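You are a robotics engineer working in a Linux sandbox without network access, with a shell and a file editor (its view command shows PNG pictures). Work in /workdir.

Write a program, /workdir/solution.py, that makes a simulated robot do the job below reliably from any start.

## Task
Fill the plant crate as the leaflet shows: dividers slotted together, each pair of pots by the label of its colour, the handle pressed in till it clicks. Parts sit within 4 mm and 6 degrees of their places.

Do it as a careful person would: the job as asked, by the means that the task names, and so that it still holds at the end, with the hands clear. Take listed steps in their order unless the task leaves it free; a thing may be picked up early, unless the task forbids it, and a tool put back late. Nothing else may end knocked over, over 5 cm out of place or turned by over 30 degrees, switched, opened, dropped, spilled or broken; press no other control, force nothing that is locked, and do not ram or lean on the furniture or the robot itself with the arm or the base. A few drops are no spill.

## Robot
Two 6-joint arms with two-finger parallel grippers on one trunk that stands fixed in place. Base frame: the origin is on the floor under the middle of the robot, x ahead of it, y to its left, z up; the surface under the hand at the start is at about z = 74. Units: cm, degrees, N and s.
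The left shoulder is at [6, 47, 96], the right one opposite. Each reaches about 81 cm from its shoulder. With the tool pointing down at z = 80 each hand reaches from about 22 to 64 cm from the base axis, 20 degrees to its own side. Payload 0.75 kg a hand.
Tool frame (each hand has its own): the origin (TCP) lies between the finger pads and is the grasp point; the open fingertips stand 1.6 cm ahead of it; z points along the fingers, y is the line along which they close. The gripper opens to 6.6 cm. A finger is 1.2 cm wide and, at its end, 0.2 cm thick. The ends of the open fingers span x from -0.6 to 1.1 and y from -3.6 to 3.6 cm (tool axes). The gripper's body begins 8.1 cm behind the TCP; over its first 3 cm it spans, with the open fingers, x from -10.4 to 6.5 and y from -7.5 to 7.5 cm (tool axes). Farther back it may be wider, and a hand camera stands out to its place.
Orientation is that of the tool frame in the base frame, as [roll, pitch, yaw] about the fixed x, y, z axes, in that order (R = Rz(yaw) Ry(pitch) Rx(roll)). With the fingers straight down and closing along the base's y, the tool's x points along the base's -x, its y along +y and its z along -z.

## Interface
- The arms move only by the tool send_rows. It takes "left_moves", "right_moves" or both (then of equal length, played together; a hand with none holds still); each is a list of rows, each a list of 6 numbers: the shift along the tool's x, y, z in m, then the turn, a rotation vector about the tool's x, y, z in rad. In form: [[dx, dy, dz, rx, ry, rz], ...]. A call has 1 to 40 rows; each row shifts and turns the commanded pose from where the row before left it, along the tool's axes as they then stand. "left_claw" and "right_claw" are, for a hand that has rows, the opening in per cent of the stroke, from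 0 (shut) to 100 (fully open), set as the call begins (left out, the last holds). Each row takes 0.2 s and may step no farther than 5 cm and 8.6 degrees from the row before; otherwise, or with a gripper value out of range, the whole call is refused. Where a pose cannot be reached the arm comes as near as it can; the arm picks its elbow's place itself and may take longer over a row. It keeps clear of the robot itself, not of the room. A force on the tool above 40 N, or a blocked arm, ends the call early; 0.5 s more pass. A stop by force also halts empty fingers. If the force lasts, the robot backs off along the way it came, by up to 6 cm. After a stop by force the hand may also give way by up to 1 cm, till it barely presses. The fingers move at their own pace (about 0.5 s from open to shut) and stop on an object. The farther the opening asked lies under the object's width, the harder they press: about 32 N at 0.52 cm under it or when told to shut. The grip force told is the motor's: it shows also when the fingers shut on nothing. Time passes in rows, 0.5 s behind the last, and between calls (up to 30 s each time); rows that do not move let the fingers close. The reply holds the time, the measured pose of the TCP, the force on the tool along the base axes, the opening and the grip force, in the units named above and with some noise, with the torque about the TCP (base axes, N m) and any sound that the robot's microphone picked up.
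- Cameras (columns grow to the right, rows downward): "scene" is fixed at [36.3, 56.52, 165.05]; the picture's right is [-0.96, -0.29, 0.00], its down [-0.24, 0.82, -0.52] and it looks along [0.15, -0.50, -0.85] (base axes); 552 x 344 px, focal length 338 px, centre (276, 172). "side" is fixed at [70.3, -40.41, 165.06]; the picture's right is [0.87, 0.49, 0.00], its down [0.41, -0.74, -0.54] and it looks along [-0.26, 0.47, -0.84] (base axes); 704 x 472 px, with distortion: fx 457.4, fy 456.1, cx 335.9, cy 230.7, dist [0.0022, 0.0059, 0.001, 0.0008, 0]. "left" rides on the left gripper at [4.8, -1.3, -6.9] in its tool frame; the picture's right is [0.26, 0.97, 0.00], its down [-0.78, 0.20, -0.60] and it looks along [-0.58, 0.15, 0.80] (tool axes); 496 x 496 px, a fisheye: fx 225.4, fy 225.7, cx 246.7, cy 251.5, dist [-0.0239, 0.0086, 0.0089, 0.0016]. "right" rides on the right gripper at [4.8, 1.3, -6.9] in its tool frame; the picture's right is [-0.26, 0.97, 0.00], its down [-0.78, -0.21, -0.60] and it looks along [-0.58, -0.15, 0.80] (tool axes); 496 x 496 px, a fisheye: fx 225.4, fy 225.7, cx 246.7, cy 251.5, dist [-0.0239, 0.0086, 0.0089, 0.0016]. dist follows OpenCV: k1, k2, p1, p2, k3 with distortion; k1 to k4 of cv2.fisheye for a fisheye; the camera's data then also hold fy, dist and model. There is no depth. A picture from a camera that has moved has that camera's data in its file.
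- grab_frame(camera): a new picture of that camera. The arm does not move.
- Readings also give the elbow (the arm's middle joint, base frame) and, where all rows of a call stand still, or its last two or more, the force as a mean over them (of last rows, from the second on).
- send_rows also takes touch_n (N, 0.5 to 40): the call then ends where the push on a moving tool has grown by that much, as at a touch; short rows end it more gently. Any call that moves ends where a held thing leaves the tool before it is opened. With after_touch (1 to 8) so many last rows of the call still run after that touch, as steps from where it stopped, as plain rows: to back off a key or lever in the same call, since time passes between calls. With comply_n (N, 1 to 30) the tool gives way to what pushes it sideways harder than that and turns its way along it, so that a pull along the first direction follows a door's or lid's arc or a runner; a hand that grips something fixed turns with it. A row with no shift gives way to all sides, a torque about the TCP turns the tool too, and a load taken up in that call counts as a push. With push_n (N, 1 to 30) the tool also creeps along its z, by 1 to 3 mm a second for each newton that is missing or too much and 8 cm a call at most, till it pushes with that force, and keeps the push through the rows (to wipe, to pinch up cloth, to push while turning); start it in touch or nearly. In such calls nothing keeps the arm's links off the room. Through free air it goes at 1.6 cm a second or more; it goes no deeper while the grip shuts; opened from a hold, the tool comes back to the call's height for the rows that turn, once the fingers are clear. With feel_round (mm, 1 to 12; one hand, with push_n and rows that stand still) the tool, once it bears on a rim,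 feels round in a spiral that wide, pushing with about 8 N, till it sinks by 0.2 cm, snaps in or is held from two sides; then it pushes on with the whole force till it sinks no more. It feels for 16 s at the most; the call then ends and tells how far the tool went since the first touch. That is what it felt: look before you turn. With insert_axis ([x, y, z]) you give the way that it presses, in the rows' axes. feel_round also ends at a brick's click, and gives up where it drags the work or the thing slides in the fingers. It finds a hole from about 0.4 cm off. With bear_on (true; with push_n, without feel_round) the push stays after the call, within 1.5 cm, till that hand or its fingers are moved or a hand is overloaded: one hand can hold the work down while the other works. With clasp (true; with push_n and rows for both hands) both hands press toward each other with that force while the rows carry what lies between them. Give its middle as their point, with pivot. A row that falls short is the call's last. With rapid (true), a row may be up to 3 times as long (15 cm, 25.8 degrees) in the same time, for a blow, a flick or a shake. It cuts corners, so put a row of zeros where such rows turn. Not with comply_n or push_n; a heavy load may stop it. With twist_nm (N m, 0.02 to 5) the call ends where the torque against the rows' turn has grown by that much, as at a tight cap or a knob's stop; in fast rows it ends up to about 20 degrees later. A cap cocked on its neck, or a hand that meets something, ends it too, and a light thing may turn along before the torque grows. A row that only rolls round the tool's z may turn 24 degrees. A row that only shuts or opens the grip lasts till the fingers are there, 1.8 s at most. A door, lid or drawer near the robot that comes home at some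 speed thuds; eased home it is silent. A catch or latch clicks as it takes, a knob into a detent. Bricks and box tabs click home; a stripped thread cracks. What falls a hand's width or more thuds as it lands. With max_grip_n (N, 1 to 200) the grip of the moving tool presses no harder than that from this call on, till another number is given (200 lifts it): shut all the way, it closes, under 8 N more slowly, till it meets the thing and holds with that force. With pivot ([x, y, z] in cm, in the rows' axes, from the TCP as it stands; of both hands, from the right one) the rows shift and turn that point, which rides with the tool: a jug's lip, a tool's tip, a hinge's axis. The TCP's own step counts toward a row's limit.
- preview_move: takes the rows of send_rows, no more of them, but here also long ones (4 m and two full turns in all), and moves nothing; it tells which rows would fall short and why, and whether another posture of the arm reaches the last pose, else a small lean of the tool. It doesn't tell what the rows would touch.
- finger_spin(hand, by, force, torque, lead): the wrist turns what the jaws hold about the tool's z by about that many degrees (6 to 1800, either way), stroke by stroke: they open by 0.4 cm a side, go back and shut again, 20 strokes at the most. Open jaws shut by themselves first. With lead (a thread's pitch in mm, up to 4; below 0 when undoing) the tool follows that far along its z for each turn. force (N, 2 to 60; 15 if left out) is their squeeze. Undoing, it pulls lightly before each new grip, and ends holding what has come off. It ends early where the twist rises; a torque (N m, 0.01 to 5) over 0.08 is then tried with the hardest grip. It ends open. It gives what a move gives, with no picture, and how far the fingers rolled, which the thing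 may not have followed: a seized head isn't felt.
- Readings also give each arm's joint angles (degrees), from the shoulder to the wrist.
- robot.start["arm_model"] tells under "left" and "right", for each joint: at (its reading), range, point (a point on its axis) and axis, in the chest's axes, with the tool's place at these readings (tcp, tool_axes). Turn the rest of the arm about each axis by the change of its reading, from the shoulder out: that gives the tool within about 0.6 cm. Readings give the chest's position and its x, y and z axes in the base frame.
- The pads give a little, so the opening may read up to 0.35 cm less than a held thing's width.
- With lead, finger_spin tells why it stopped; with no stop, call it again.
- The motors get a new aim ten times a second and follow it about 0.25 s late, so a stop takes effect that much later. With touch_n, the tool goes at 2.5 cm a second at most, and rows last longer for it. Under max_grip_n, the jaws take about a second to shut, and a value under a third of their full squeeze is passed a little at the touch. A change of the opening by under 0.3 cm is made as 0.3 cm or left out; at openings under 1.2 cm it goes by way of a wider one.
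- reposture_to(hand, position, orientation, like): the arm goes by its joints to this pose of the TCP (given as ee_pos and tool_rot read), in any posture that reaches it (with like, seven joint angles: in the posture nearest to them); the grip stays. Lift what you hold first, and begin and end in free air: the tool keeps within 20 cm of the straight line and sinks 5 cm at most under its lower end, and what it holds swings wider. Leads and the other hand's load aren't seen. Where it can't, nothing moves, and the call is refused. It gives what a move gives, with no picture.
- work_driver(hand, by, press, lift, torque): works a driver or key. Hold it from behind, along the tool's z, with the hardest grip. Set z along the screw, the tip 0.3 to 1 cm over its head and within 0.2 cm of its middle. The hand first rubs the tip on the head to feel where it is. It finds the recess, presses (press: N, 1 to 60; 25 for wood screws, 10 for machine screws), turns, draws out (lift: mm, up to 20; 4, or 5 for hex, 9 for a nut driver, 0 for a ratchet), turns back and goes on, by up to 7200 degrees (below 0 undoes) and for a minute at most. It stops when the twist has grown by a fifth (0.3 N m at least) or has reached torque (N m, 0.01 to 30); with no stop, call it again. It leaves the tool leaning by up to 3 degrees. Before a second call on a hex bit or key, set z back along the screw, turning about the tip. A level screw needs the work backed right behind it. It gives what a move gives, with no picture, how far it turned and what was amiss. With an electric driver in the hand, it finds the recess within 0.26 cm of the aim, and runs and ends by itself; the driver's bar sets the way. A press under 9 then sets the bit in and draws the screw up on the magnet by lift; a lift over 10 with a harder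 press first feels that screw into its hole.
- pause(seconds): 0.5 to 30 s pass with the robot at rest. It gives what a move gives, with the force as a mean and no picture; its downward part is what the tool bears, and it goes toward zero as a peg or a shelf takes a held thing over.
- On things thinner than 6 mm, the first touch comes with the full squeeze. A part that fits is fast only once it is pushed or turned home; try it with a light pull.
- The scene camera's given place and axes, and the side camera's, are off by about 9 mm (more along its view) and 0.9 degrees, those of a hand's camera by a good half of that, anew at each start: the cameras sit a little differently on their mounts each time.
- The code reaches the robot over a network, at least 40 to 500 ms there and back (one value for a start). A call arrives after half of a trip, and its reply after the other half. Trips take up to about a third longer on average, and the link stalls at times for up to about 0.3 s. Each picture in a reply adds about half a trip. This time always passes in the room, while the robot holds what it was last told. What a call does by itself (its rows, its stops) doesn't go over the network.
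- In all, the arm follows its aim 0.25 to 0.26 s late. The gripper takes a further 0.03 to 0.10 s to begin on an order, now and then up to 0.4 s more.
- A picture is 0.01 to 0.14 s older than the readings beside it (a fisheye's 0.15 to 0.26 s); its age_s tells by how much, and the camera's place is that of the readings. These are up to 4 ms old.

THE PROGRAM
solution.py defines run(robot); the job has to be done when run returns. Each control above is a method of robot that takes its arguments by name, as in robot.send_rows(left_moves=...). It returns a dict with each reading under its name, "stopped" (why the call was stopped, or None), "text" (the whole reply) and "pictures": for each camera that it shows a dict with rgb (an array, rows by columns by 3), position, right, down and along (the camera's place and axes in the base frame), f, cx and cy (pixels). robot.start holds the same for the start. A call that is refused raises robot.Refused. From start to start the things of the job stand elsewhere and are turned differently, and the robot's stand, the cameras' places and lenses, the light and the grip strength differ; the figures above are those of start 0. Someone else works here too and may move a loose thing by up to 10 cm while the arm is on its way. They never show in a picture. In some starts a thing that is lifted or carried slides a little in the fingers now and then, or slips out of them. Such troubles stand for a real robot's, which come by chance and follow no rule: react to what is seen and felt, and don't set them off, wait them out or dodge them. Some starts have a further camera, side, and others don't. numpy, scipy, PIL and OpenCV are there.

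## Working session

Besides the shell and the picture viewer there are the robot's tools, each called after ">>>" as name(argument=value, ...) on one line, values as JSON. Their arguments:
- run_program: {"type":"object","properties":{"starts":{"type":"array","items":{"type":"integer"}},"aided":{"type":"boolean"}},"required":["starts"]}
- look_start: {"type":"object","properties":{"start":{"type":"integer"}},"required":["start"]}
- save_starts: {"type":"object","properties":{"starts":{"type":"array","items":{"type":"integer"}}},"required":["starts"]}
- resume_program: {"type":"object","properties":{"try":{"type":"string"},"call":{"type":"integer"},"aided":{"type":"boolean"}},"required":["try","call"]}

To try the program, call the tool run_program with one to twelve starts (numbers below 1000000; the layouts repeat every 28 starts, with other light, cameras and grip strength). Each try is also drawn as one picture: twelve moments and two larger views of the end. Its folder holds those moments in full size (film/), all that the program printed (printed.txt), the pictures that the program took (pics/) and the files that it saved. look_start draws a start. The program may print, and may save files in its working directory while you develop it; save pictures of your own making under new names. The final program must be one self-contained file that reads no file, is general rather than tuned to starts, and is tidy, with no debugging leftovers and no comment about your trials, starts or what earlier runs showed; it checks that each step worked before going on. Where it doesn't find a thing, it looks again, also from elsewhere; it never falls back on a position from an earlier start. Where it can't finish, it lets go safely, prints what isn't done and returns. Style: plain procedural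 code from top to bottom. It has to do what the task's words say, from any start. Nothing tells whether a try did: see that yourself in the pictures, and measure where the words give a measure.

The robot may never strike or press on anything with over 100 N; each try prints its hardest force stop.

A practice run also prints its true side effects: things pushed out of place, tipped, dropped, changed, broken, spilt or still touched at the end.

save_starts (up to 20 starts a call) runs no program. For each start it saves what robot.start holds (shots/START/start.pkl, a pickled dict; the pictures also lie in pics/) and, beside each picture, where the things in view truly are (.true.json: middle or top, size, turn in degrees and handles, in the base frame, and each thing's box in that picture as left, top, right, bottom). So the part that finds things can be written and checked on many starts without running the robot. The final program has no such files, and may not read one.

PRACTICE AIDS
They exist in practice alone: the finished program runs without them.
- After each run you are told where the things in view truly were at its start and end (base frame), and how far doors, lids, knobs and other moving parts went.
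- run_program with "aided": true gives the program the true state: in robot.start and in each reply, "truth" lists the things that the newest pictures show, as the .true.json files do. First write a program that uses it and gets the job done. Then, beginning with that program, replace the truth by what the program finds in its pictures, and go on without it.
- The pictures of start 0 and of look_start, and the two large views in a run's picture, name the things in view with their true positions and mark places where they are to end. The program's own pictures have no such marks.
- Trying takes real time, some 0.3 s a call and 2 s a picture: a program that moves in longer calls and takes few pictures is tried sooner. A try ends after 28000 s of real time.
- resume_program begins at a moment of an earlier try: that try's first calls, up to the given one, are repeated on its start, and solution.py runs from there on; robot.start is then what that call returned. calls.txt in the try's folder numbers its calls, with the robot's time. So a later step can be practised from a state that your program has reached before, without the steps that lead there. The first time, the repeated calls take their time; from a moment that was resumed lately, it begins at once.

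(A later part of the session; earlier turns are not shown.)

```bash
cd /workdir; cat mk.sh; cat src/j_task.py; cat src/k_run.py
```

```text
#!/bin/sh
# mk.sh experiment.py
cd /workdir; cat src/[a-y]_*.py dev/harness.py "$@" > solution.py; python3 -m py_compile solution.py

# ---------------------------------------------------------------- grasps and seats

SOCKET_DEPTH = 2.2
GLINT = (0.06, 0.05)  # how far from their true place the handle's shiny legs appear
CREEP = 0.12  # how far the soft arm carries a pot outward as it sets it down
POT_WIDTH = 4.42
NARROW = 5.8


def short_grasp(lean):
    return fingertips_at((0, 2.0, 0.9), facing(-90, lean))


def long_grasp(lean):
    return fingertips_at((0, 5.2, 1.35), facing(-90, lean))


def label_grasp(lean):
    return fingertips_at((0, lean / 50 - 0.2, 5.6 + lean / 24), facing(-90, lean))


def wall_grasp(lean):
    return fingertips_at((-6.96, min(5.0, lean / 3), RIM - 1.6), facing(-90, lean))


def handle_grasp(lean):
    """Leans round the bar, and along it only so far that the camera still sees the near foot."""
    more = max(0, lean - 15) / 30
    rotation = turn(y=-min(lean, 30)) @ facing(-90, 6 * more - 4)
    return pose((0, 1 + 1.5 * more, HANDLE_BAR), rotation) @ pose((-0.28, 0, -0.2))


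def press_grasp(lean):
    """The fingertips astride the handle's bar."""
    return pose((0, 0, HANDLE_BAR + 0.85), facing(-90, lean)) @ pose((-0.775 if lean > 0 else 0.2, 0, -TIP))


def pot_grasp(lean):
    return pose((0, 0, 3.9), facing(0, lean)) @ pose((-0.2, 0, -0.8))


def short_seat(y):
    return pose((0, y, FLOOR), turn(z=90))


def label_seat(colour):
    return pose((6.97, ROWS[colour], FLOOR))


def turned_to(hand, T, yaw=0.0):
    """An upright pot's pose, turned so that its x points away from the hand's shoulder, or by yaw beside that."""
    away = T[:2, 3] - hand.points[SHOULDER, :2]
    return pose(T[:3, 3], turn(z=np.degrees(np.arctan2(away[1], away[0])) + yaw - heading(T)) @ T[:3, :3])


# ---------------------------------------------------------------- pots


def pot_stays(job, name):
    level = pose((0, 0, 2.2), job.poses[name][:3, :3].T @ job.poses["board"][:3, :3])
    return stays(job, name, (0.6, 0.6, 0.02), (0.05, 0.05, 0.1 if abs(job.poses[name][2, 2]) > 0.9 else 8), level)


def room_for(job, name, T, gap):
    """How much room the open gripper has on its way to the pose T at a pot."""
    return clearance(job, np.vstack([carry(backed(T, back), gripper_points(gap)) for back in (0, 1, 2.5, 4.5)]), [name])


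def hand_for(job, name):
    """The hand that handles a pot: the right one, unless it is a long way off and the left one is nearer."""
    left, right = (np.linalg.norm(job.poses[name][:3, 3] - hand.points[SHOULDER]) for hand in job.hands)
    return job.hands[not (right > 71.5 and left < right)]


def seek_pot(job, hand, name):
    """Finds a pot afresh, beginning over the place where it was last."""
    last = turned_to(hand, pose((*job.poses[name][:2, 3], BOARD_TOP)))
    forget(job, name)
    travel(job, hand, [reachable(hand, last @ backed(pot_grasp(15), 13), REACH)], gap=STROKE)
    look(job, [hand])
    gather_pots(job)


def pot_lean(hand, places):
    """The lean that leaves the arm some spare reach with a pot, as far as the gripper stays over the other pots."""
    least, ample = (best_lean(hand, pot_grasp, places, 10, spare) for spare in (0, 1.8))
    return max(least, min(ample, 34))


def pick_pot(job, hand, name, place):
    """Takes an upright pot by its rim, with a lean that also reaches that place, from a side that leaves room
    and keeps the wrist bent."""
    gap, options = NARROW if from_crate(job.poses["crate"], job.poses[name][:3, 3]) < 1 else STROKE, []
    for yaw in range(-105, 106, 15):
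        T = turned_to(hand, job.poses[name], yaw)
        lean = pot_lean(hand, [T, place])
        tool = T @ pot_grasp(lean)
        cramped = max(0, 0.7 - room_for(job, name, tool, gap))
        straight = max(0, 0.45 - joints_for(hand, tool, hand.zero)[WRIST_BEND])
        options.append((abs(yaw) / 3 + abs(lean - 10) + 60 * (cramped + 2 * straight + overreach(hand, tool)), T, lean))
    _, job.poses[name], lean = min(options, key=lambda option: option[0])
    job.seats.pop(name, None)
    take(job, hand, name, pot_grasp(lean), pot_stays, gap, POT_WIDTH, SOFT_GRIP, 8.5)


def righting_grasps(job, hand, name, slants):
    """The roomiest grasps within reach on a fallen pot: first those that suit standing it up,
    last those like one that has been tried at this place."""
    options = []
    for slant, roll, flip in product(slants, (0, -12, 12, -24, 24), (0, 1)):
        grasp = pose(rotation=turn(z=roll + 180 * flip)) @ pot_grasp(-slant if flip else slant)
        T = job.poses[name] @ grasp
        if attainable(hand, T) and attainable(hand, backed(T, 4.5)):
            room = min(1.2, room_for(job, name, T, NARROW))
            tries = sum(np.linalg.norm(step_between(T, tried) * np.repeat([1, 10], 3)) < 3 for tried in job.tried)
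            options.append((abs(slant - 47) + abs(roll) + 10 * flip + 100 * tries, room, grasp))
    enough = max([0.3] + [room for _, room, _ in options]) - 0.3
    return [grasp for _, room, grasp in sorted(options, key=lambda option: option[0]) if room > enough]


def way_to_right(job, hand, name):
    """A grasp on a fallen pot and a free place for it: upright, or failing that on its side with the plant
    toward the shoulder; None if there is none. A pot on its head is tilted so far that it topples onto its side."""
    shoulder, on_head = hand.points[SHOULDER], job.poses[name][2, 2] < -0.9
    spots = free_spots(job, hand, name, shoulder + 66 * unit(job.poses[name][:3, 3] - shoulder))
    goals = [[pose(rotation=turn(z=yaw)) for yaw in (0, -30, 30, -60, 60, -90, 90, -120, 120)],
             [lying(180 + yaw) for yaw in (0, -25, 25, -50, 50)]]
    if on_head:
        goals = [[pose((0, 0, 2.6), turn(y=115, z=yaw)) @ pose((0, 0, -3.9)) for yaw in (180, 90, -90, 0)]]
    for spin in (0, 90, -90, 180) if on_head else (0,):
        if on_head:
            job.poses[name] = turned_to(hand, job.poses[name], spin)
        grasps = righting_grasps(job, hand, name, range(159, 181, 7) if on_head else range(40, 126, 7))
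        for stances in goals:
            for grasp, spot, stance in product(grasps[:12], spots[::1 + len(spots) // 6], stances):
                place = turned_to(hand, pose(spot, job.poses["board"][:3, :3])) @ stance
                T = place @ grasp
                if attainable(hand, T) and attainable(hand, raised(T, 7)) and room_for(job, name, T, NARROW) > 1.2:
                    return grasp, place
    return None


def way_to_roll(job, hand, name):
    """For a pot that lies beside the crate: where the shut fingertips begin and end as they roll it away,
    passing just over the crate's rim; None if there is no such way."""
    pot, crate = job.poses[name], job.poses["crate"]
    if pot[2, 2] < -0.9 or from_crate(crate, carry(pot, (0, 0, 3))) > 5:
        return None
    across = unit(np.cross(pot[:3, 2], (0, 0, 1)))
    away = max(across, -across, key=lambda side: from_crate(crate, carry(pot, (0, 0, 3)) + 2 * side))
    best = (np.inf, None)
    for along, yaw, lean in product((3.6, 3.0, 4.2, 2.4), range(-90, 91, 30), range(-10, 41, 10)):
        place = pose((*(carry(pot, (0, 0, along)) - 2.6 * away)[:2], crate[2, 3] + RIM + 0.3))
        start = turned_to(hand, place, yaw) @ fingertips_at((0, 0, 0), facing(0, lean))
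        end, room = pose(4 * away) @ start, room_for(job, name, start, 0)
        cost = abs(along - 3.6) + (abs(yaw) + abs(lean)) / 100 + 20 * max(0, 0.25 - room)
        if room > 0.03 and cost < best[0] and all(attainable(hand, T) for T in (backed(start, 4.5), start, end)):
            best = (cost, (start, end))
    return best[1]


def make_room(job, hand, name):
    """Takes away the standing pot that is nearest to a fallen one, or else rolls that one away from the crate."""
    middle = job.poses[name] @ pose((0, 0, 3))
    distance, other = min([(np.inf, None)] + [(apart(middle, job.poses[other]), other) for other in job.pots
                                              if upright(job, other) and other not in job.seats])
    if distance < 10:
        park_pot(job, other)
        return
    way = way_to_roll(job, hand, name)
    if way is None:
        hand.lost = name
        raise Trouble("a pot lies where the hand can't stand it up")
    start, end = way
    trace("   roll", name)
    make_way(job, hand)
    travel(job, hand, [backed(start, 4.5)], 8.5, gap=0)
    look(job, [hand])
    move(hand, [backed(start, 2), start], 0.2, 0.8)
    stroke(hand, [end], 0.4, True)
    let_go(job, hand, 0)
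    seek_pot(job, hand, name)


def stand_pots_up(job):
    """Sees to it that all six pots are known and upright."""
    for _ in range(8):
        if len(job.pots) < 6:
            gather_pots(job)
        name = next((name for name in job.pots if not upright(job, name)), None)
        if name is None:
            return
        hand = hand_for(job, name)
        way = way_to_right(job, hand, name)
        if way is None:
            make_room(job, hand, name)
            continue
        grasp, place = way
        job.tried.append(job.poses[name] @ grasp)
        take(job, hand, name, grasp, pot_stays, NARROW, POT_WIDTH, SOFT_GRIP, 8.5)
        set_down(job, hand, place, NARROW)
        seek_pot(job, hand, name)
    raise Trouble("a pot doesn't stay upright")


def standing_place(job, hand, name, near, goal=None):
    """The best free place for a pot."""
    spots = free_spots(job, hand, name, near, goal)
    if not spots:
        raise Trouble("there is no room for a pot beside the crate")
    return turned_to(hand, pose(spots[0], job.poses["board"][:3, :3]))


def park_pot(job, name, goal=None):
    """Takes a pot out of a wrong cell, or out of the crate's way to its goal."""
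    hand, near = hand_for(job, name), job.poses[name][:3, 3]
    if not free_spots(job, hand, name, near, goal):
        hand = job.hands[1]
    place = standing_place(job, hand, name, near, goal)
    pick_pot(job, hand, name, place)
    set_down(job, hand, place, STROKE)
    if look(job, [hand], [pot_stays(job, name)])[name] < 0.4:
        hand.lost = name
        raise Trouble("a pot didn't stay where it was set down")


def pot_for(job, index):
    """The pot for a cell: each goes by its colour, and one that is in a cell keeps it."""
    names = list(job.pots)
    merit = [[job.pots[name][list(ROWS).index(colour)] / (job.pots[name].sum() + 5)
              + 0.3 * (apart(job.poses["crate"] @ cell, job.poses[name]) < 2)
              for name in names] for colour, cell in CELLS]
    return names[linear_sum_assignment(merit, maximize=True)[1][index]]


def pot_error(job, name, cell):
    return np.linalg.norm(off_seat(job, name, cell, np.zeros(3))[:2]) if name in job.seats else np.inf


def plant_pot(job, index):
    cell = CELLS[index][1]
    stand_pots_up(job)
    name = pot_for(job, index)
    if pot_error(job, name, cell) < 0.26:
        return
    for other in job.pots:
        if other != name and pot_error(job, other, cell) < 3:
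            park_pot(job, other)
    hand = job.hands[1] if name in job.seats else hand_for(job, name)
    seat = inverse(job.poses["crate"]) @ turned_to(hand, job.poses["crate"] @ cell)
    pick_pot(job, hand, name, job.poses["crate"] @ raised(seat, 3))
    travel(job, hand, [holding_at(job, hand, seat, (0, 0, 3.6))], 7.5)
    look(job, [hand])
    for _ in range(3):
        move(hand, [holding_at(job, hand, seat, (0, 0, 0.4))], 0.2, 0.8)
        look(job, [hand])
        off = feet_of(job, hand, seat, np.zeros(3))
        trace("   pot over", off * 10)
        if np.linalg.norm(off[:2]) < 0.18:
            break
    if np.linalg.norm(off) > 1.2:
        raise Trouble("a pot doesn't go into its cell")
    stroke(hand, [holding_at(job, hand, seat, (-CREEP, 0, -0.15))], 0.3, True)
    leave_in(job, hand, NARROW, [hand], (0.3, 0.3, 0.05), 0.3)
    trace(name, "seated", step_between(seat, job.seats[name]) * MM)
    if pot_error(job, name, cell) > 0.26:
        raise Trouble("a pot stands off the middle of its cell")


def check_pots(job):
    """Looks at all six pots in the crate, and sets right those that have been pushed."""
    right = job.hands[1]
    stand_pots_up(job)
    make_way(job, right)
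    travel(job, right, [turned_to(right, job.poses["crate"]) @ pose((-4, 0, 14), facing(0, 10))], gap=STROKE)
    look(job, [right], [seated(job, name, (0.15, 0.15, 0.03), 0.2) for name in job.pots if name in job.seats])
    trace("pots", [round(10 * pot_error(job, pot_for(job, k), cell), 1) for k, (_, cell) in enumerate(CELLS)])
    for index, (_, cell) in enumerate(CELLS):
        if pot_error(job, pot_for(job, index), cell) > 0.3:
            plant_pot(job, index)


# ---------------------------------------------------------------- the crate


def from_way(job, goal, points):
    """How far these points are from the area that the crate sweeps on its way to the goal."""
    step = step_between(job.poses["crate"], goal)
    way = [nudge(job.poses["crate"], step * part) for part in np.linspace(0, 1, 12)]
    return np.min([from_crate(crate, points) for crate in way], axis=0)


def awkwardness(job, crate):
    """How much the hands must lean to fill the crate at this pose; up to 1 is fine."""
    left, right = job.hands
    need = max(stretch(left, crate @ short_seat(-3.3) @ short_grasp(26)),
               stretch(left, crate @ label_seat("yellow") @ label_grasp(34)),
               stretch(right, turned_to(right, crate @ CELLS[0][1]) @ pot_grasp(30)))
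    return max(0.6, 1 + (need - REACH) / 9)


def work_place(job):
    """Pose of the crate on the board at which the arms reach all that goes into it without much lean."""
    board, best = job.poses["board"], (np.inf, None)
    rack = carry(board, [(x, RACK_Y - 10.5, 0) for x in (-12, -11, -10, 5)])
    pots = np.array([job.poses[name][:3, 3] for name in job.pots])
    toil = np.array([0.4 if hand_for(job, name) is job.hands[0] else 0.04 for name in job.pots])
    for x in np.arange(-9.5, 2, 0.5):
        for y in np.arange(-10, 7, 0.5):
            for yaw in (0, 4, 8, 12):
                crate = board @ pose((x, y, 0), turn(z=yaw))
                way = np.linalg.norm(crate[:2, 3] - job.poses["crate"][:2, 3])
                cost = awkwardness(job, crate) + 0.005 * way + 0.002 * yaw + 0.03 * max(0, -8 - x + yaw / 6)
                if cost < best[0] and from_crate(crate, rack).min() > 1.0:
                    cost += toil[from_way(job, crate, pots) < 4].sum()
                    best = min(best, (cost, crate), key=lambda option: option[0])
    return best[1]


def shift_crate(job):
    """Draws the crate by its near wall to where both arms reach it well."""
    left, right = job.hands
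    stand_pots_up(job)
    goal = work_place(job)
    for name in list(job.pots):
        if from_way(job, goal, job.poses[name][:3, 3]) < 4:
            park_pot(job, name, goal)
    make_way(job, left, goal)
    grasp = wall_grasp(best_lean(left, wall_grasp, [job.poses["crate"], goal]))
    travel(job, left, [raised(job.poses["crate"] @ grasp, 4.5)], gap=3.6)
    expected = job.poses["crate"]
    look(job, [left, right])
    if np.abs(step_between(expected, job.poses["crate"])).max() > 1:
        raise Trouble("the crate has been moved")
    notice_moves(job, (goal + expected)[:3, 3] / 2, 22)
    move(left, [raised(job.poses["crate"] @ grasp, 2.5), job.poses["crate"] @ grasp], 0.35, 1.0)
    set_gap(left, 0, max_grip_n=HARD_GRIP)
    trace("   gap", left.gap)
    if abs(left.gap - 1.05) < 0.25:
        grip = inverse(true_pose(left)) @ job.poses["crate"]
        stroke(left, [raised(true_pose(left), 0.3), raised(goal, 0.3) @ inverse(grip), goal @ inverse(grip)],
               [0.3, 1.2, 0.3], True)
        now = inverse(job.poses["board"]) @ true_pose(left) @ grip
        job.poses["crate"] = job.poses["board"] @ pose((*now[:2, 3], 0), turn(z=heading(now)))
    let_go(job, left, 3.6)
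    look(job, [left, right])
    trace("crate at", step_between(goal, job.poses["crate"]) * DEG, awkwardness(job, goal), awkwardness(job, job.poses["crate"]))
    if awkwardness(job, job.poses["crate"]) > max(0.9, awkwardness(job, goal) + 0.15):
        raise Trouble("the crate didn't come within reach")


# ---------------------------------------------------------------- dividers, labels and handle


def fetch(job, name, mouth, grasp_at, lean, width, gap, tip=0.0, spare=0.0):
    """Takes a part from where it stands and brings it over its opening in the crate."""
    left, right = job.hands
    if left.holds != name:
        tip = pose(rotation=turn(y=tip))
        places = [raised(job.poses[name] @ tip, 3), job.poses["crate"] @ raised(mouth, 0.6)]
        grasp = grasp_at(best_lean(left, grasp_at, places, lean, spare))
        take(job, left, name, grasp, racked, gap, width, HARD_GRIP, tip=tip)
        pull_up(left, 3.4)
    travel(job, left, [holding_at(job, left, mouth, (0, 0, 2.0))])
    look(job, [left, right])
    checkpoint(job)


def in_line(off):
    return (np.abs(off[:, :2]) < (0.3, 0.4)).all()


def entered(job, mouth, feet):
    """Tells whether the held part's feet are in their openings."""
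    look(job, job.hands)
    off = feet_of(job, job.hands[0], mouth, feet)
    trace("   entered", off.ravel() * 10)
    return off[:, 2].max() < -0.4 and in_line(off)


def draw_out(job, mouth, feet):
    """Lifts the held part till its feet are clear of their openings."""
    left = job.hands[0]
    pull_up(left, 1.2 - feet_of(job, left, mouth, feet)[:, 2].min())


def tip_in(job, mouth, feet, edge, sway, effort):
    """Tilts the held plate, sets its low edge down short of the opening, slides it across and to and fro
    so that it drops in, and stands it up."""
    left, side = job.hands[0], np.sign(edge)
    pivot, tilt = np.array([edge, 0, 0]), turn(y=15 * side)
    move(left, [holding_at(job, left, mouth, (-0.25 * side, 0, 0.6), tilt=tilt, pivot=pivot)], 0.25, 1.0)
    look(job, job.hands)
    trace("   hover", feet_of(job, left, mouth, feet + pivot).ravel() * 10)
    way = [(-0.22, 0, 0.3, 0, 0), (-0.22, 0, 0, 0, 0.8), (0.05, 0, 0, 2.2, 1.2), (0.05, sway, -0.1, 1.5, 1.6),
           (0.05, -sway, -0.1, 1.2, 1.8)]
    stops = [holding_at(job, left, mouth, (x * side, y, z), (across * side * effort, 0, -down * effort), tilt, pivot)
             for x, y, z, across, down in way]
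    stops.append(holding_at(job, left, mouth, (0, 0, -0.6), (0.5 * side, 0, -2)))
    stroke(left, stops, [0.3, 0.25, 0.2, 0.25, 0.25, 0.4], True)
    return entered(job, mouth, feet)


def lower_plate(job, seat, feet):
    """Lowers the held plate, wiggling it where it catches. Tells whether it reached its seat."""
    left, wiggle = job.hands[0], []
    for attempt in range(4):
        way = wiggle + [(0, 0, 0)]
        stroke(left, [holding_at(job, left, seat, offset, (0, 0, -1.5 - attempt)) for offset in way], 0.3, True)
        look(job, job.hands)
        off = feet_of(job, left, seat, feet)
        trace("   lowered", off.ravel() * 10)
        if not in_line(off) or off[:, 2].min() < -0.45:
            break
        if off[:, 2].max() < 0.42 and off[:, 2].mean() < (0.32 if attempt else 0.2):
            return True
        size, depth = 0.2 + 0.05 * attempt, off[:, 2].mean() - 0.2
        wiggle = [(x * size, y * size, depth) for x, y in ((0, 1), (0, -1), (1, 0), (-1, 0), (1, 1), (-1, -1))]
    return False


def fit_plate(job, name, seat, feet, edge, sway):
    """Brings the held divider or label into its seat and leaves it there."""
    mouth = raised(seat, RIM - FLOOR)
    for attempt in range(5):
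        if tip_in(job, mouth, feet, edge, sway, 1 + 0.2 * attempt) and lower_plate(job, seat, feet):
            break
        draw_out(job, mouth, feet)
    else:
        raise Trouble(f"the {name} doesn't go in")
    leave_in(job, job.hands[0], 2.0, job.hands, (0.07, 0.07, 0.2), 1.0)
    trace(name, "seated", step_between(seat, job.seats[name]) * MM)
    if off_seat(job, name, seat, feet)[:, 2].mean() > 0.33:
        raise Trouble(f"the {name} stands too high")


def fit_divider(job, name, seat, grasp_at, half, edge, tip=0.0):
    fetch(job, name, raised(seat, RIM - FLOOR), grasp_at, 10, 0.33, 2.4, tip)
    fit_plate(job, name, seat, np.array([(0, half, 0), (0, -half, 0)]), edge, 0.3)


def fit_label(job, colour):
    name, seat = job.labels[colour], label_seat(colour)
    fetch(job, name, raised(seat, RIM - FLOOR), label_grasp, 16, 0.22, 2.4)
    fit_plate(job, name, seat, np.zeros((1, 3)), -0.145, 0.0)


def fit_handle(job):
    """Stands the handle in its sockets."""
    left = job.hands[0]
    mouth, feet = pose((0, 0, SOCKET_TOP)), np.array([(0, HANDLE_LEG, 0), (0, -HANDLE_LEG, 0)])
    fetch(job, "handle", mouth, handle_grasp, 15, 1.72, 4.5, spare=3.5)
    for _ in range(6):
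        for _ in range(3):
            move(left, [holding_at(job, left, mouth, (*GLINT, 0.6))], 0.15, 0.5)
            look(job, job.hands)
            off = feet_of(job, left, mouth, feet)
            trace("   hover", off.ravel() * 10)
            if np.abs(off[:, :2] - GLINT).max() < 0.17:
                break
            if off[:, 2].min() < 0.15:
                draw_out(job, mouth, feet)
        stroke(left, [holding_at(job, left, mouth, (*GLINT, -1.0))], 0.25, True)
        if entered(job, mouth, feet):
            break
        draw_out(job, mouth, feet)
    else:
        raise Trouble("the handle doesn't go into its sockets")
    left.heard = ""
    stroke(left, [holding_at(job, left, mouth, (0, 0, -SOCKET_DEPTH), (0, 0, -2))], 0.4, True)
    look(job, job.hands)
    leave_in(job, left, 4.5, job.hands, 0.15, 1.0)
    trace("handle seated", step_between(raised(mouth, -SOCKET_DEPTH), job.seats["handle"]) * MM)
    if off_seat(job, "handle", mouth, feet)[:, 2].max() > -1:
        raise Trouble("the handle doesn't stand in both sockets")


def press_handle(job):
    """Presses on the handle's bar, harder and harder, till it clicks."""
    left = job.hands[0]
    if "snap" in left.heard:
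        return
    grasp = press_grasp(best_lean(left, press_grasp, [raised(job.poses["handle"], 2)], 5))
    move(left, [raised(job.poses["handle"] @ grasp, 2)], 0.5, 1.5, gap=1.1)
    look(job, job.hands, [seated(job, "handle", 0.1, 0.7)])
    move(left, [raised(job.poses["handle"] @ grasp, 0.4)], 0.2, 0.6)
    stroke(left, [raised(job.poses["handle"] @ grasp, -0.3)], 0.3, True)
    top, start = command_for(left, left.read, left.joints), left.read
    for force in range(12, 45, 6):
        reply = send(left, [pushing(left, top, (0, 0, -force + less)) for less in (4, 2, 0, 0)])
        trace("   press", force, step_between(start, left.read) * MM, reply["left_contact_force"], left.gap)
        if "snap" in left.heard or reply["short"] or left.read[2, 3] < start[2, 3] - 2:
            break
    send(left, [pushing(left, top, (0, 0, -force / 2)), top])
    left.aim = start
    stroke(left, [raised(true_pose(left), 4)], 1.5)
    look(job, job.hands, [seated(job, "handle", 0.15, 1.0)])
    trace("handle pressed", step_between(pose((0, 0, SOCKET_TOP - SOCKET_DEPTH)), job.seats["handle"]) * MM, left.heard)
    if "snap" not in left.heard:
        raise Trouble("the handle hasn't clicked")


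def label_colours(job):
    """Which label has which colour; two have to be seen clearly."""
    head = np.array([(0, y, z) for y in np.linspace(-1.6, 1.6, 7) for z in (6.8, 7.4, 8.0)])
    names, votes, left = [name for name in job.things if name.startswith("label")], 0, job.hands[0]
    for along, yaw in ((27, 0), (33, -20), (24, 20), (30, 0)):
        votes = votes + np.array([tint_of(job, job.views, carry(job.poses[name], head),
                                          ({key: job.things[key] for key in job.things if key != name}, job.poses))[:3]
                                  for name in names])
        trace("label votes", votes.round().tolist())
        rows, colours = linear_sum_assignment(votes, maximize=True)
        if np.median(votes[rows, colours]) > 8:
            return {list(ROWS)[colour]: name for name, colour in zip(names, colours)}
        travel(job, left, [lookout(job, left, along, yaw) @ pose((6, 0, 0))])
        look(job, [left], [racked(job, name) for name in names])
    raise Trouble("the labels' colours can't be told")


# ---------------------------------------------------------------- the job


def take_stock(job):
    survey(job)
    look(job, job.hands, [racked(job, name) for name in rack_parts()])
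    job.labels = label_colours(job)


def put_aside(job, hand):
    """Sets the held pot down on the nearest free spot."""
    name = hand.holds
    set_down(job, hand, standing_place(job, hand, name, true_pose(hand)[:3, 3]), STROKE)
    hand.lost = name


def seek_part(job, hand, name):
    """Looks for a divider, a label or the handle from farther off, and from several sides."""
    for yaw in (0, -40, -80):
        over = pose(job.poses[name][:3, 3], turn(z=yaw)) @ pose((-8, 0, 19), facing(0, 20))
        travel(job, hand, [reachable(hand, over, REACH)], gap=STROKE)
        if look(job, [hand], [stays(job, name, (0.6, 0.6, 0.2), 3)])[name] > 0.5:
            return
    raise Trouble(f"the {name} is not to be found")


def recover(job):
    """After a step has failed: frees a hand of its pot, and finds again what a hand has lost."""
    for hand in job.hands:
        if hand.holds in job.pots:
            put_aside(job, hand)
        name, hand.lost = hand.lost, None
        if name:
            (seek_pot if name in job.pots else seek_part)(job, hand, name)


def persist(job, step, *details):
    """Does a step, and does it again where it fails."""
    for tries_left in range(6, -1, -1):
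        try:
            recover(job)
            return step(job, *details)
        except (Trouble, job.robot.Refused) as trouble:
            trace("TROUBLE", job.robot.n, trouble)
            checkpoint(job)
            if not tries_left:
                raise
            print(f"Trying again: {trouble}.")


def withdraw(job, hand):
    """Lowers what a hand still holds onto the crate or the board, lets go, and lifts the hand clear."""
    if hand.holds:
        corners = carry(true_pose(hand) @ hand.grip, job.things[hand.holds]["corners"])
        floor = job.poses["board"][2, 3] + RIM * (from_crate(job.poses["crate"], corners).min() == 0)
        hand.holds = None
        stroke(hand, [raised(true_pose(hand), min(0, floor - corners[:, 2].min()))], 0.5, True, touch_n=10)
        let_go(job, hand, STROKE)
    stroke(hand, [aloft(job, hand, raised(true_pose(hand), 3), 16)], blocked=True)


def job_steps():
    """The steps of the job in their order: what each is called, its function, and what that is given."""
    steps = [("finding the kit", take_stock), ("finding the pots", gather_pots),
             ("bringing the crate within reach", shift_crate),
             ("first short divider", fit_divider, "first short divider", short_seat(-3.3), short_grasp, 6.7, 0.2),
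             ("second short divider", fit_divider, "second short divider", short_seat(3.3), short_grasp, 6.7, 0.2),
             ("long divider", fit_divider, "long divider", pose((0, 0, FLOOR)), long_grasp, 10, -0.2, -5)]
    steps += [(f"{colour} pot", plant_pot, index) for index, (colour, _) in enumerate(CELLS)]
    steps += [("centring the pots", check_pots)]
    steps += [(f"{colour} label", fit_label, colour) for colour in reversed(ROWS)]
    return steps + [("handle", fit_handle), ("pressing the handle home", press_handle)]


def run(robot):
    job = SimpleNamespace(robot=robot, hands=[make_hand(robot, name) for name in ("left", "right")],
                          things={}, poses={}, seats={}, pots={}, blues={}, views=[], tried=[])
    steps = job_steps()
    for done, (_, *step) in enumerate(steps):
        try:
            persist(job, *step)
        except (Trouble, robot.Refused) as trouble:
            print(f"Stopped: {trouble}. Not done: {', '.join(what for what, *_ in steps[done:])}.")
            break
    else:
        print("The crate is filled and its handle has clicked home.")
    for hand in job.hands:
        try:
            withdraw(job, hand)
        except (Trouble, robot.Refused) as trouble:
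            print(f"The {hand.name} hand may not be clear: {trouble}.")
```

```bash
cd /workdir; ls runs/065_start320 runs/065_start320/film; cat runs/065_start320/calls.txt | cut -c1-150 | head -130
```

```text
runs/065_start320:
calls.txt
film
film.png
pics
printed.txt
solution.py

runs/065_start320/film:
00_0s.png
01_25s.png
02_75s.png
03_109s.png
04_152s.png
05_219s.png
06_285s.png
07_406s.png
08_510s.png
09_637s.png
10_879s.png
11_975s.png
1 4.9 s send_rows
2 5.2 s grab_frame
3 6.9 s send_rows
4 7.2 s grab_frame
5 11.0 s send_rows
6 11.2 s grab_frame
7 13.0 s send_rows
8 13.2 s grab_frame
9 14.5 s grab_frame
10 14.9 s grab_frame
11 18.5 s send_rows
12 18.8 s grab_frame
13 22.6 s send_rows
14 25.4 s send_rows
15 25.7 s grab_frame
16 31.4 s send_rows
17 35.5 s send_rows
18 35.7 s grab_frame
19 36.1 s grab_frame
20 42.2 s send_rows
21 43.6 s send_rows
22 48.5 s send_rows
23 49.9 s send_rows
24 52.5 s send_rows
25 52.8 s grab_frame
26 53.2 s grab_frame
27 59.0 s send_rows
28 59.3 s grab_frame
29 62.4 s send_rows
30 63.8 s send_rows
31 64.1 s grab_frame
32 66.5 s send_rows
33 68.6 s send_rows
34 74.9 s send_rows
35 75.2 s grab_frame
36 75.6 s grab_frame
37 78.6 s send_rows
38 78.9 s grab_frame
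39 79.4 s grab_frame
40 85.5 s send_rows
41 85.8 s grab_frame
42 86.3 s grab_frame
43 89.4 s send_rows
44 89.7 s grab_frame
45 90.1 s grab_frame
46 91.8 s send_rows
47 94.4 s send_rows
48 94.7 s grab_frame
49 95.1 s grab_frame
50 101.4 s send_rows
51 101.7 s grab_frame
52 104.7 s send_rows
53 106.1 s send_rows
54 106.4 s grab_frame
55 108.8 s send_rows
56 111.1 s send_rows
57 117.7 s send_rows
58 117.9 s grab_frame
59 118.3 s grab_frame
60 121.2 s send_rows
61 121.5 s grab_frame
62 121.9 s grab_frame
63 127.8 s send_rows
64 128.1 s grab_frame
65 128.5 s grab_frame
66 131.0 s send_rows
67 133.4 s send_rows
68 133.7 s grab_frame
69 134.1 s grab_frame
70 139.9 s send_rows
71 140.2 s grab_frame
72 140.6 s grab_frame
73 143.0 s send_rows
74 145.4 s send_rows
75 145.7 s grab_frame
76 146.1 s grab_frame
77 152.0 s send_rows
78 152.3 s grab_frame
79 152.7 s grab_frame
80 155.3 s send_rows
81 157.2 s send_rows
82 159.8 s send_rows
83 160.1 s grab_frame
84 160.5 s grab_frame
85 166.9 s send_rows
86 167.2 s grab_frame
87 167.6 s grab_frame
88 170.2 s send_rows
89 172.0 s send_rows
90 174.6 s send_rows
91 174.9 s grab_frame
92 175.3 s grab_frame
93 181.5 s send_rows
94 181.8 s grab_frame
95 182.2 s grab_frame
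96 185.0 s send_rows
97 185.3 s grab_frame
98 185.7 s grab_frame
99 188.3 s send_rows
100 190.5 s send_rows
101 192.3 s send_rows
102 195.7 s send_rows
103 196.0 s grab_frame
104 196.4 s grab_frame
105 199.2 s send_rows
106 199.5 s grab_frame
107 199.9 s grab_frame
108 206.6 s send_rows
109 206.9 s grab_frame
110 207.3 s grab_frame
111 210.0 s send_rows
112 212.6 s send_rows
113 212.9 s grab_frame
114 213.3 s grab_frame
115 219.4 s send_rows
116 219.7 s grab_frame
117 220.1 s grab_frame
118 223.2 s send_rows
119 223.5 s grab_frame
120 223.9 s grab_frame
121 226.1 s send_rows
122 228.7 s send_rows
123 229.0 s grab_frame
124 229.4 s grab_frame
125 235.8 s send_rows
126 236.1 s grab_frame
127 241.6 s send_rows
128 241.9 s grab_frame
129 247.7 s send_rows
130 248.0 s grab_frame
```

```bash
cd /workdir; cat src/h_track.py src/i_handle.py
```

```text
def note_grip(hand, grip):
    """Keeps a held part's pose in the tool, rid of what the flat pads rule out; only the round handle can roll."""
    rolls = hand.holds == "handle"
    off = step_between(np.eye(4), inverse(hand.grasp) @ inverse(grip)) * (1, 0, 1, rolls, 1, rolls)
    hand.grip = inverse(hand.grasp @ nudge(np.eye(4), off))


def gripped(hand, shift, angle):
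    """Belief that a held part lies flat between the fingers, where it may have slid and swung."""
    axes, roll = inverse(hand.grip), 0.4
    if hand.holds == "handle":
        across = unit(axes[:3, 1] * (1, 0, 1))
        axes, roll = pose(axes[:3, 3], np.c_[(0, 1, 0), across, np.cross((0, 1, 0), across)]), angle
    return tie(hand.name, hand.holds, inverse(hand.mount) @ hand.grip, (shift, 0.04, shift), (roll, angle, 0.4), axes)


def find_again(job, views, belief):
    """Searches these views for the thing of a belief. Returns the share of its edges that is then met."""
    name = belief[1]
    views, reach = aimed_at(views, [name]), int(np.clip(50 * belief[3][:3].max(), 8, 60))
    search(views, job.things, job.poses, [name], [belief], reach)
    return share(refine(views, job.things, job.poses, [name], [belief], (4, 2)), name)


def find_held(job, hand):
    """Finds a held part, which may have slid down in the fingers or swung. Returns the belief about it."""
    name, grip, tool = hand.holds, hand.grip, job.poses[hand.name] @ inverse(hand.mount)
    down, best = unit(-tool[2, :3] * (1, 0, 1)), (0, tool @ grip)
    slides = (0.4, 0.8) if len(job.views) > 1 or name in job.pots else ()
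    for slide, spreads in [(0, (1,))] + [(slide, (1,)) for slide in slides] + [(0.3, (3, 1)), (0.3, (8, 2.5))]:
        if len(spreads) > 1 and best[0] > 0.5:
            break
        hand.grip = pose(slide * down) @ grip
        job.poses[name] = tool @ hand.grip
        for spread in spreads:
            met = find_again(job, job.views, gripped(hand, 0.15 * spread, 1.5 * spread))
        best = max(best, (met - 0.07 * (slide > 0) - 0.01 * spreads[0], job.poses[name]), key=lambda fit: fit[0])
    job.poses[name] = best[1]
    hand.grip = grip
    if best[0] > 0.3:
        trace_slide(hand, inverse(tool) @ best[1])
        note_grip(hand, inverse(tool) @ best[1])
    return gripped(hand, 0.2, 2)


def find_scene(job, hands):
    """Fits the cameras and the crate to the last pictures; a crate that has been moved is looked for afresh.
    Returns the beliefs about them."""
    things, poses, views = job.things, job.poses, job.views
    cameras, expected = [hand.name for hand in hands], dict(poses)
    ties = [camera_stays(job, hand, 0.3, 0.9) for hand in hands] + [standing(job, "crate", 0.4, 1.5)]
    for view, belief in zip(views, ties):
        search([view], things, poses, [view[1]], [belief], 18)
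    search(aimed_at(views, ["crate"]), things, poses, ["crate"], ties[-1:], 20)
    met, seen = counts(refine(views, things, poses, cameras + ["crate"], ties, (5, 3)), "crate")
    if seen > 50 and met < 0.4 * seen:
        fitted = dict(poses)
        poses.update(expected)
        refine(aimed_at(views, ["board"]), things, poses, cameras, ties[:-1], (12, 8, 5, 3))
        if find_crate(job, views) < 0.55:
            poses.update(fitted)
        trace("   CRATE?", met, seen, step_between(expected["crate"], poses["crate"]) * DEG)
        ties[-1] = standing(job, "crate", 0.4, 1.5)
    for name, seat in job.seats.items():
        poses[name] = poses["crate"] @ seat
    return ties


def look(job, hands, loose=()):
    """Takes a picture with each of these hands, and fits to them their poses, the crate, what the hands hold
    and the loose things, each given as a belief. Returns the share of each thing's edges that was met."""
    things, poses = job.things, job.poses
    job.views = views = [(shoot(job, hand), hand.name, ["board", "crate"]) for hand in hands]
    place_riders(job)
    before = {belief[1]: poses[belief[1]] for belief in loose}
    ties = find_scene(job, hands) + list(loose)
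    for belief in loose:
        find_again(job, views, belief)
    ties += [find_held(job, hand) for hand in hands if hand.holds]
    free = [belief[1] for belief in ties]
    tally = refine(aimed_at(views, ["board"] + free[len(hands):]), things, poses, free, ties, (4, 3, 2, 2))
    met = {name: share(tally, name) for name in things}
    for hand in hands:
        tool = poses[hand.name] @ inverse(hand.mount)
        if hand.holds and met[hand.holds] > 0.35:
            trace_slide(hand, inverse(tool) @ poses[hand.holds])
            note_grip(hand, inverse(tool) @ poses[hand.holds])
        found, seen = np.sum([tally.get((hand.name, name), (0, 0)) for name in ("board", "crate")], axis=0)
        if found > max(15, 0.4 * seen):
            learn_bias(hand, tool)
    for name in before:
        if met[name] < 0.35:
            poses[name] = before[name]
        elif name in job.seats:
            job.seats[name] = inverse(poses["crate"]) @ poses[name]
    place_riders(job)
    trace_look(job, tally)
    return met


def rack_parts():
    """The parts in the rack: shape, and pose on the board."""
    parts = {"long divider": (divider_shape(10, (-3.3, 3.3), False), pose((5, RACK_Y, 0.3))),
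             "handle": (handle_shape(), pose((13, RACK_Y, 0.45), turn(y=-2)))}
    for name, x in (("first short divider", -3), ("second short divider", 1)):
        parts[name] = (divider_shape(6.7, (0,), True), pose((x, RACK_Y, 0.3)))
    for k in range(3):
        parts[f"label {k + 1}"] = (label_shape(), pose((-11, RACK_Y + 7.5 * (k - 1), 0.3)))
    return parts


def racked(job, name):
    return stays(job, name, (0.05, 0.25, 0.02), (0.3, 1.0, 0.3))


def get_ready(job, hand, along, yaw):
    """Brings a hand over the board and finds how its camera sits on it. Returns a picture."""
    shots = [(job.robot.start["pictures"][hand.name], hand.gap)]
    stroke(hand, [lookout(job, hand, along, yaw)], TRAVEL, gap=2.0)
    for _ in range(3):
        shots.append((shoot(job, hand), hand.gap))
        set_gap(hand, STROKE)
        shots.append((shoot(job, hand), hand.gap))
        met = calibrate_camera(hand, shots)
        trace(hand.name, "cal", round(met, 2))
        if met > 0.6:
            return shots[-1][0]
        shots = []
        stroke(hand, [raised(true_pose(hand), 3)], gap=4.0)
    raise Trouble(f"the {hand.name} camera doesn't make out its fingers")


def survey(job):
    """Gets to know the arms and cameras, the board with its rack, and the crate."""
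    job.things["board"], job.poses["board"] = board_shape(), guess_board(job.robot.start["pictures"].values())
    for name, (form, place) in rack_parts().items():
        job.things[name], job.poses[name] = form, job.poses["board"] @ place
    left, right = job.hands
    pictures = [get_ready(job, left, 18, -10), get_ready(job, right, -12, 15)]
    place_riders(job)
    job.views = [(pictures[0], "left", ["board", "long divider"]), (pictures[1], "right", ["board", "crate"])]
    locate_camera(job, left, job.views[0], 2, 3.5)
    find_crate(job, job.views[:1])
    locate_camera(job, right, job.views[1], 2.5, 4)
    settle_base(job)


def forget(job, name):
    for record in (job.things, job.poses, job.seats, job.pots):
        record.pop(name, None)


def add_pot(job, T, votes):
    name = next(f"pot {k}" for k in range(1, 7) if f"pot {k}" not in job.pots)
    job.things[name], job.poses[name], job.pots[name] = pot_shape(), T, votes
    trace(name, carry(inverse(job.poses["board"]), T[:3, 3]), round(T[2, 2], 2), votes.round())
    return name


def note_pots(job):
    """Adds the pots that the last pictures show and that aren't known yet, beside the crate or in its cells."""
    for T, votes in find_pots(job, job.views, 6 - len(job.pots)):
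        add_pot(job, T, votes)
    for place in [job.poses["crate"] @ cell for _, cell in CELLS if "long divider" in job.seats]:
        if len(job.pots) < 6 and all(apart(place, job.poses[name]) > 3.5 for name in job.pots):
            met, T = fit_pot(job, job.views, place, 20, 0.7)
            votes = pot_tints(job, job.views, T)[0]
            trace("  in cell?", round(met, 2), votes.round())
            if met > 0.6 and votes.max() > 20:
                job.seats[add_pot(job, T, votes)] = inverse(job.poses["crate"]) @ T


def notice_moves(job, near, within):
    """A pot that the last pictures show near this place, where none is known, is one that has been moved there."""
    loose = [name for name in job.pots if name not in job.seats and all(hand.holds != name for hand in job.hands)]
    for T, votes in find_pots(job, job.views, min(1, len(loose)), near, within):
        gone = [name for name in loose if fit_pot(job, job.views, job.poses[name], 10, 0.4)[0] < 0.55] or loose
        name = min(gone, key=lambda name: apart(T, job.poses[name]) - 30 * unit(votes) @ unit(job.pots[name]))
        trace("   moved", name, gone)
        job.poses[name] = T
        raise Trouble("a pot has been moved")


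def gather_pots(job):
    """Looks over the board from one place after another till all six pots are known."""
    left, right = job.hands
    note_pots(job)
    for hand, along, yaw in ((right, -30, 0), (right, -36, -35), (right, -20, 45), (left, 16, -45), (right, -12, -20),
                             (left, 30, 0), (right, -40, 30)):
        if len(job.pots) == 6:
            break
        make_way(job, hand)
        travel(job, hand, [lookout(job, hand, along, yaw)], gap=STROKE)
        look(job, [hand])
        note_pots(job)
    if len(job.pots) < 6:
        raise Trouble("not all six pots are to be seen")


# ---------------------------------------------------------------- handling
# A grasp is the tool's pose in a part's axes.

TRAVEL = 4.0
CRUISE = 11.5
SOFT_GRIP = 10
HARD_GRIP = 200
LEANS = np.arange(-20, 46)


def fingertips_at(place, rotation):
    return pose(place, rotation) @ pose((-0.28, 0, -TIP))


def aloft(job, hand, T, height):
    """T, raised till the gripper and what it holds are that high over the board."""
    points = gripper_points(hand.gap)
    if hand.holds:
        points = np.vstack([points, carry(hand.grip, job.things[hand.holds]["corners"])])
    return reachable(hand, raised(T, max(0, job.poses["board"][2, 3] + height - carry(T, points)[:, 2].min())))


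def astray(short):
    return np.linalg.norm(short[:3]) > 0.9 or np.linalg.norm(short[3:]) > 0.022


def travel(job, hand, stops, height=CRUISE, **options):
    """Up, across and down to these stops, and anew from there where the robot cuts the way short.
    A wide turn of the wrist goes the way that its joints allow.
    Where the tool stays far off twice, the robot's command isn't the one kept here, which is then put right."""
    for _ in range(3):
        swing = joints_for(hand, aloft(job, hand, stops[0], height), hand.zero) - hand.joints
        parts = np.linspace(0, 1, 2 + int(np.abs(swing[[3, 5]]).max() / 1.2))[1:-1]
        between = [forward(hand, hand.joints + part * swing)[0] for part in parts]
        way = [aloft(job, hand, T, height) for T in (true_pose(hand), *between, stops[0])]
        if astray(stroke(hand, way + stops, [2.5] + [TRAVEL] * (len(way) - 1) + [2.0] * len(stops), **options)):
            short = stroke(hand, stops[-1:])
            trace("   ASTRAY", hand.name, short * MM, astray(short))
            hand.command = nudge(hand.command, -short * astray(short))
        if miss(hand, reachable(hand, stops[-1], REACH + 0.7, 0)) < 3:
            return
        trace("   FREE not there", miss(hand, stops[-1]))
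    raise Trouble(f"the {hand.name} hand doesn't get to its place")


def make_way(job, hand, crate=None):
    """Takes the other hand to where it is out of this one's way and has the crate in view."""
    left, right = job.hands
    if hand is right:
        other, T = left, lookout(job, left, 24, -45)
    else:
        crate = job.poses["crate"] if crate is None else crate
        other, T = right, reachable(right, crate @ pose((-9, -19, 14), facing(50, 25)), REACH)
    if miss(other, T) > 3:
        travel(job, other, [T], gap=STROKE)


@lru_cache
def leaning(grasp_at):
    return np.array([grasp_at(lean) for lean in LEANS])


def best_lean(hand, grasp_at, places, wish=0, spare=0.0):
    """The lean nearest to the wish at which a kind of grasp is within reach at all of the part's places."""
    beyond = np.max([overreach(hand, T @ leaning(grasp_at), spare) for T in places], axis=0)
    return LEANS[np.argmin(100 * beyond + np.abs(LEANS - wish))]


def clearance(job, points, but):
    """About how far these points stay from the board and from all known things but those named."""
    least = points[:, 2].min() - job.poses["board"][2, 3] + BOARD_THICKNESS / 2
    for name in set(job.things) - {"left", "right", *but}:
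        local = carry(inverse(job.poses[name]), points)
        least = min([least] + [(local @ planes[:, :3].T + planes[:, 3]).max(1).min()
                               for planes, _ in job.things[name]["solids"]])
    return least


def holding_at(job, hand, place, offset=(0, 0, 0), force=(0, 0, 0), tilt=None, pivot=np.zeros(3)):
    """Where to send the tool to hold its part so far off a place in the crate, tilted about a point of the part
    and pushing with a force there; all in that place's axes."""
    place = job.poses["crate"] @ place
    T = place @ pose(pivot + offset, tilt) @ pose(-pivot) @ inverse(hand.grip)
    return pushing(hand, T, place[:3, :3] @ force, carry(hand.grip, pivot))


def feet_of(job, hand, place, feet):
    """How far the held part's feet are from where they would be at a place in the crate, in that place's axes."""
    return carry(inverse(job.poses["crate"] @ place) @ true_pose(hand) @ hand.grip, feet) - feet


def take(job, hand, name, grasp, belief, gap, width, force, height=CRUISE, tip=np.eye(4)):
    """Finds a part near its known place and shuts the fingers on it."""
    make_way(job, hand)
    travel(job, hand, [backed(job.poses[name] @ tip @ grasp, 4.5)], height, gap=gap)
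    job.seats.pop(name, None)
    for _ in range(2):
        if look(job, [hand], [belief(job, name)])[name] < 0.4:
            hand.lost = name
            raise Trouble(f"the {name} is not where it was")
        notice_moves(job, job.poses[name][:3, 3], 8)
        T = job.poses[name] @ tip @ grasp
        if np.linalg.norm(carry(inverse(T), true_pose(hand)[:3, 3])[:2]) < 1.2:
            break
        move(hand, [backed(T, 4.5)], 0.5, 1.5)
    move(hand, [backed(T, 2.5), T], 0.3, 1.0)
    trace("   grasp miss", step_between(T, true_pose(hand)) * MM)
    if miss(hand, T) < 0.8:
        set_gap(hand, 0, max_grip_n=force)
        trace("   gap", hand.gap)
    if abs(hand.gap - width) > 0.13 + 0.05 * width:
        let_go(job, hand, gap)
        raise Trouble(f"the fingers missed the {name}")
    hand.holds, hand.held_gap, hand.grasp = name, hand.gap, grasp
    note_grip(hand, inverse(true_pose(hand)) @ job.poses[name])
    look(job, [hand])


def pull_up(hand, height):
    """Draws the held part straight up out of its slots in short strokes, and rocks it where it binds."""
    hand.aim, start, risen, stuck = hand.read, true_pose(hand) @ hand.grip, 0.0, 0
    while risen < height - 0.6:
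        aim = min(height, risen + 1.7)
        stroke(hand, [raised(start, aim) @ inverse(hand.grip)], 0.7, True)
        if (true_pose(hand) @ hand.grip)[2, 3] < start[2, 3] + aim - 0.8 + 0.2 * (aim < risen + 1):
            stuck += 1
            here, hand.aim = true_pose(hand) @ hand.grip, hand.read
            trace("   BINDS", step_between(start, here) * MM)
            if stuck > 4:
                stroke(hand, [true_pose(hand)], 0.7, True)
                raise Trouble(f"the {hand.holds} is stuck")
            here = raised(start, here[2, 3] - start[2, 3])
            rocked = [here @ pose(rotation=turn(x * stuck, y * stuck)) @ inverse(hand.grip)
                      for x, y in ((1, 0), (0, 2), (-1, 0), (0, -2), (0, 0))]
            stroke(hand, [pushing(hand, T, (0, 0, 1 + stuck), hand.grip[:3, 3]) for T in rocked], 0.4, True)
        risen = (true_pose(hand) @ hand.grip)[2, 3] - start[2, 3]


def let_go(job, hand, gap):
    """Opens the fingers and draws them back."""
    place_riders(job)
    hand.holds, hand.aim = None, hand.read
    set_gap(hand, gap)
    T = true_pose(hand)
    stroke(hand, [backed(T, 1.5), backed(T, 4.5)], [0.8, 2.0])


def seated(job, name, shift, angle):
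    return tie("crate", name, job.seats[name], shift, angle)


def leave_in(job, hand, gap, eyes, shift, angle):
    """Lets go of a part in the crate and finds how it stands there."""
    name = hand.holds
    job.seats[name] = inverse(job.poses["crate"]) @ true_pose(hand) @ hand.grip
    if name in job.pots:
        job.seats[name] = pose((*job.seats[name][:2, 3], FLOOR), turn(z=heading(job.seats[name])))
    let_go(job, hand, gap)
    if look(job, eyes, [seated(job, name, shift, angle)])[name] < 0.35:
        hand.lost = name
        raise Trouble(f"the {name} is not to be seen in the crate")


def off_seat(job, name, seat, points):
    """How far these points of a part in the crate are from their places, in the axes of its seat."""
    return carry(inverse(seat) @ job.seats[name], points) - points


def upright(job, name):
    return job.poses[name][2, 2] > 0.9


def free_spots(job, hand, name, near, goal=None):
    """Places for a pot on the board within the hand's reach, clear of the rack, of the other pots, and of the crate
    and its way to a goal; the roomy and near ones first."""
    spots = carry(job.poses["board"], level_grid(12.5, 26)[::2, ::2].reshape(-1, 3) - (0, 13, 0))
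    room = from_crate(job.poses["crate"], spots) if goal is None else from_way(job, goal, spots) - 1
    for other in set(job.pots) - {name}:
        middle, size = ((0, 0, 0), 3.5) if upright(job, other) else ((0, 0, 3), 7.5)
        room = np.minimum(room, np.linalg.norm(spots - carry(job.poses[other], middle), axis=1) - size)
    far = np.linalg.norm(spots - hand.points[SHOULDER], axis=1)
    cost = np.linalg.norm(spots - near, axis=1) + 40 * np.maximum(0, 5 - room) + 3 * np.maximum(0, 42 - far)
    return [spots[k] for k in np.argsort(cost) if room[k] > 3.5 and 36 < far[k] < 68]


def set_down(job, hand, place, gap):
    """Sets the held pot down on the board, after a look from over and beyond the place that it is still free."""
    T = place @ inverse(hand.grip)
    beyond = pose((*5 * unit((T - T @ hand.mount)[:2, 3]), 0)) @ T
    travel(job, hand, [aloft(job, hand, beyond, 7.2)], 7.2)
    look(job, [hand])
    notice_moves(job, place[:3, 3], 8)
    travel(job, hand, [raised(place, 1.5) @ inverse(hand.grip)], 7.0)
    look(job, [hand])
    stroke(hand, [raised(place, -0.25) @ inverse(hand.grip)], 0.5, True)
    name = hand.holds
    let_go(job, hand, gap)
    job.poses[name] = place
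```

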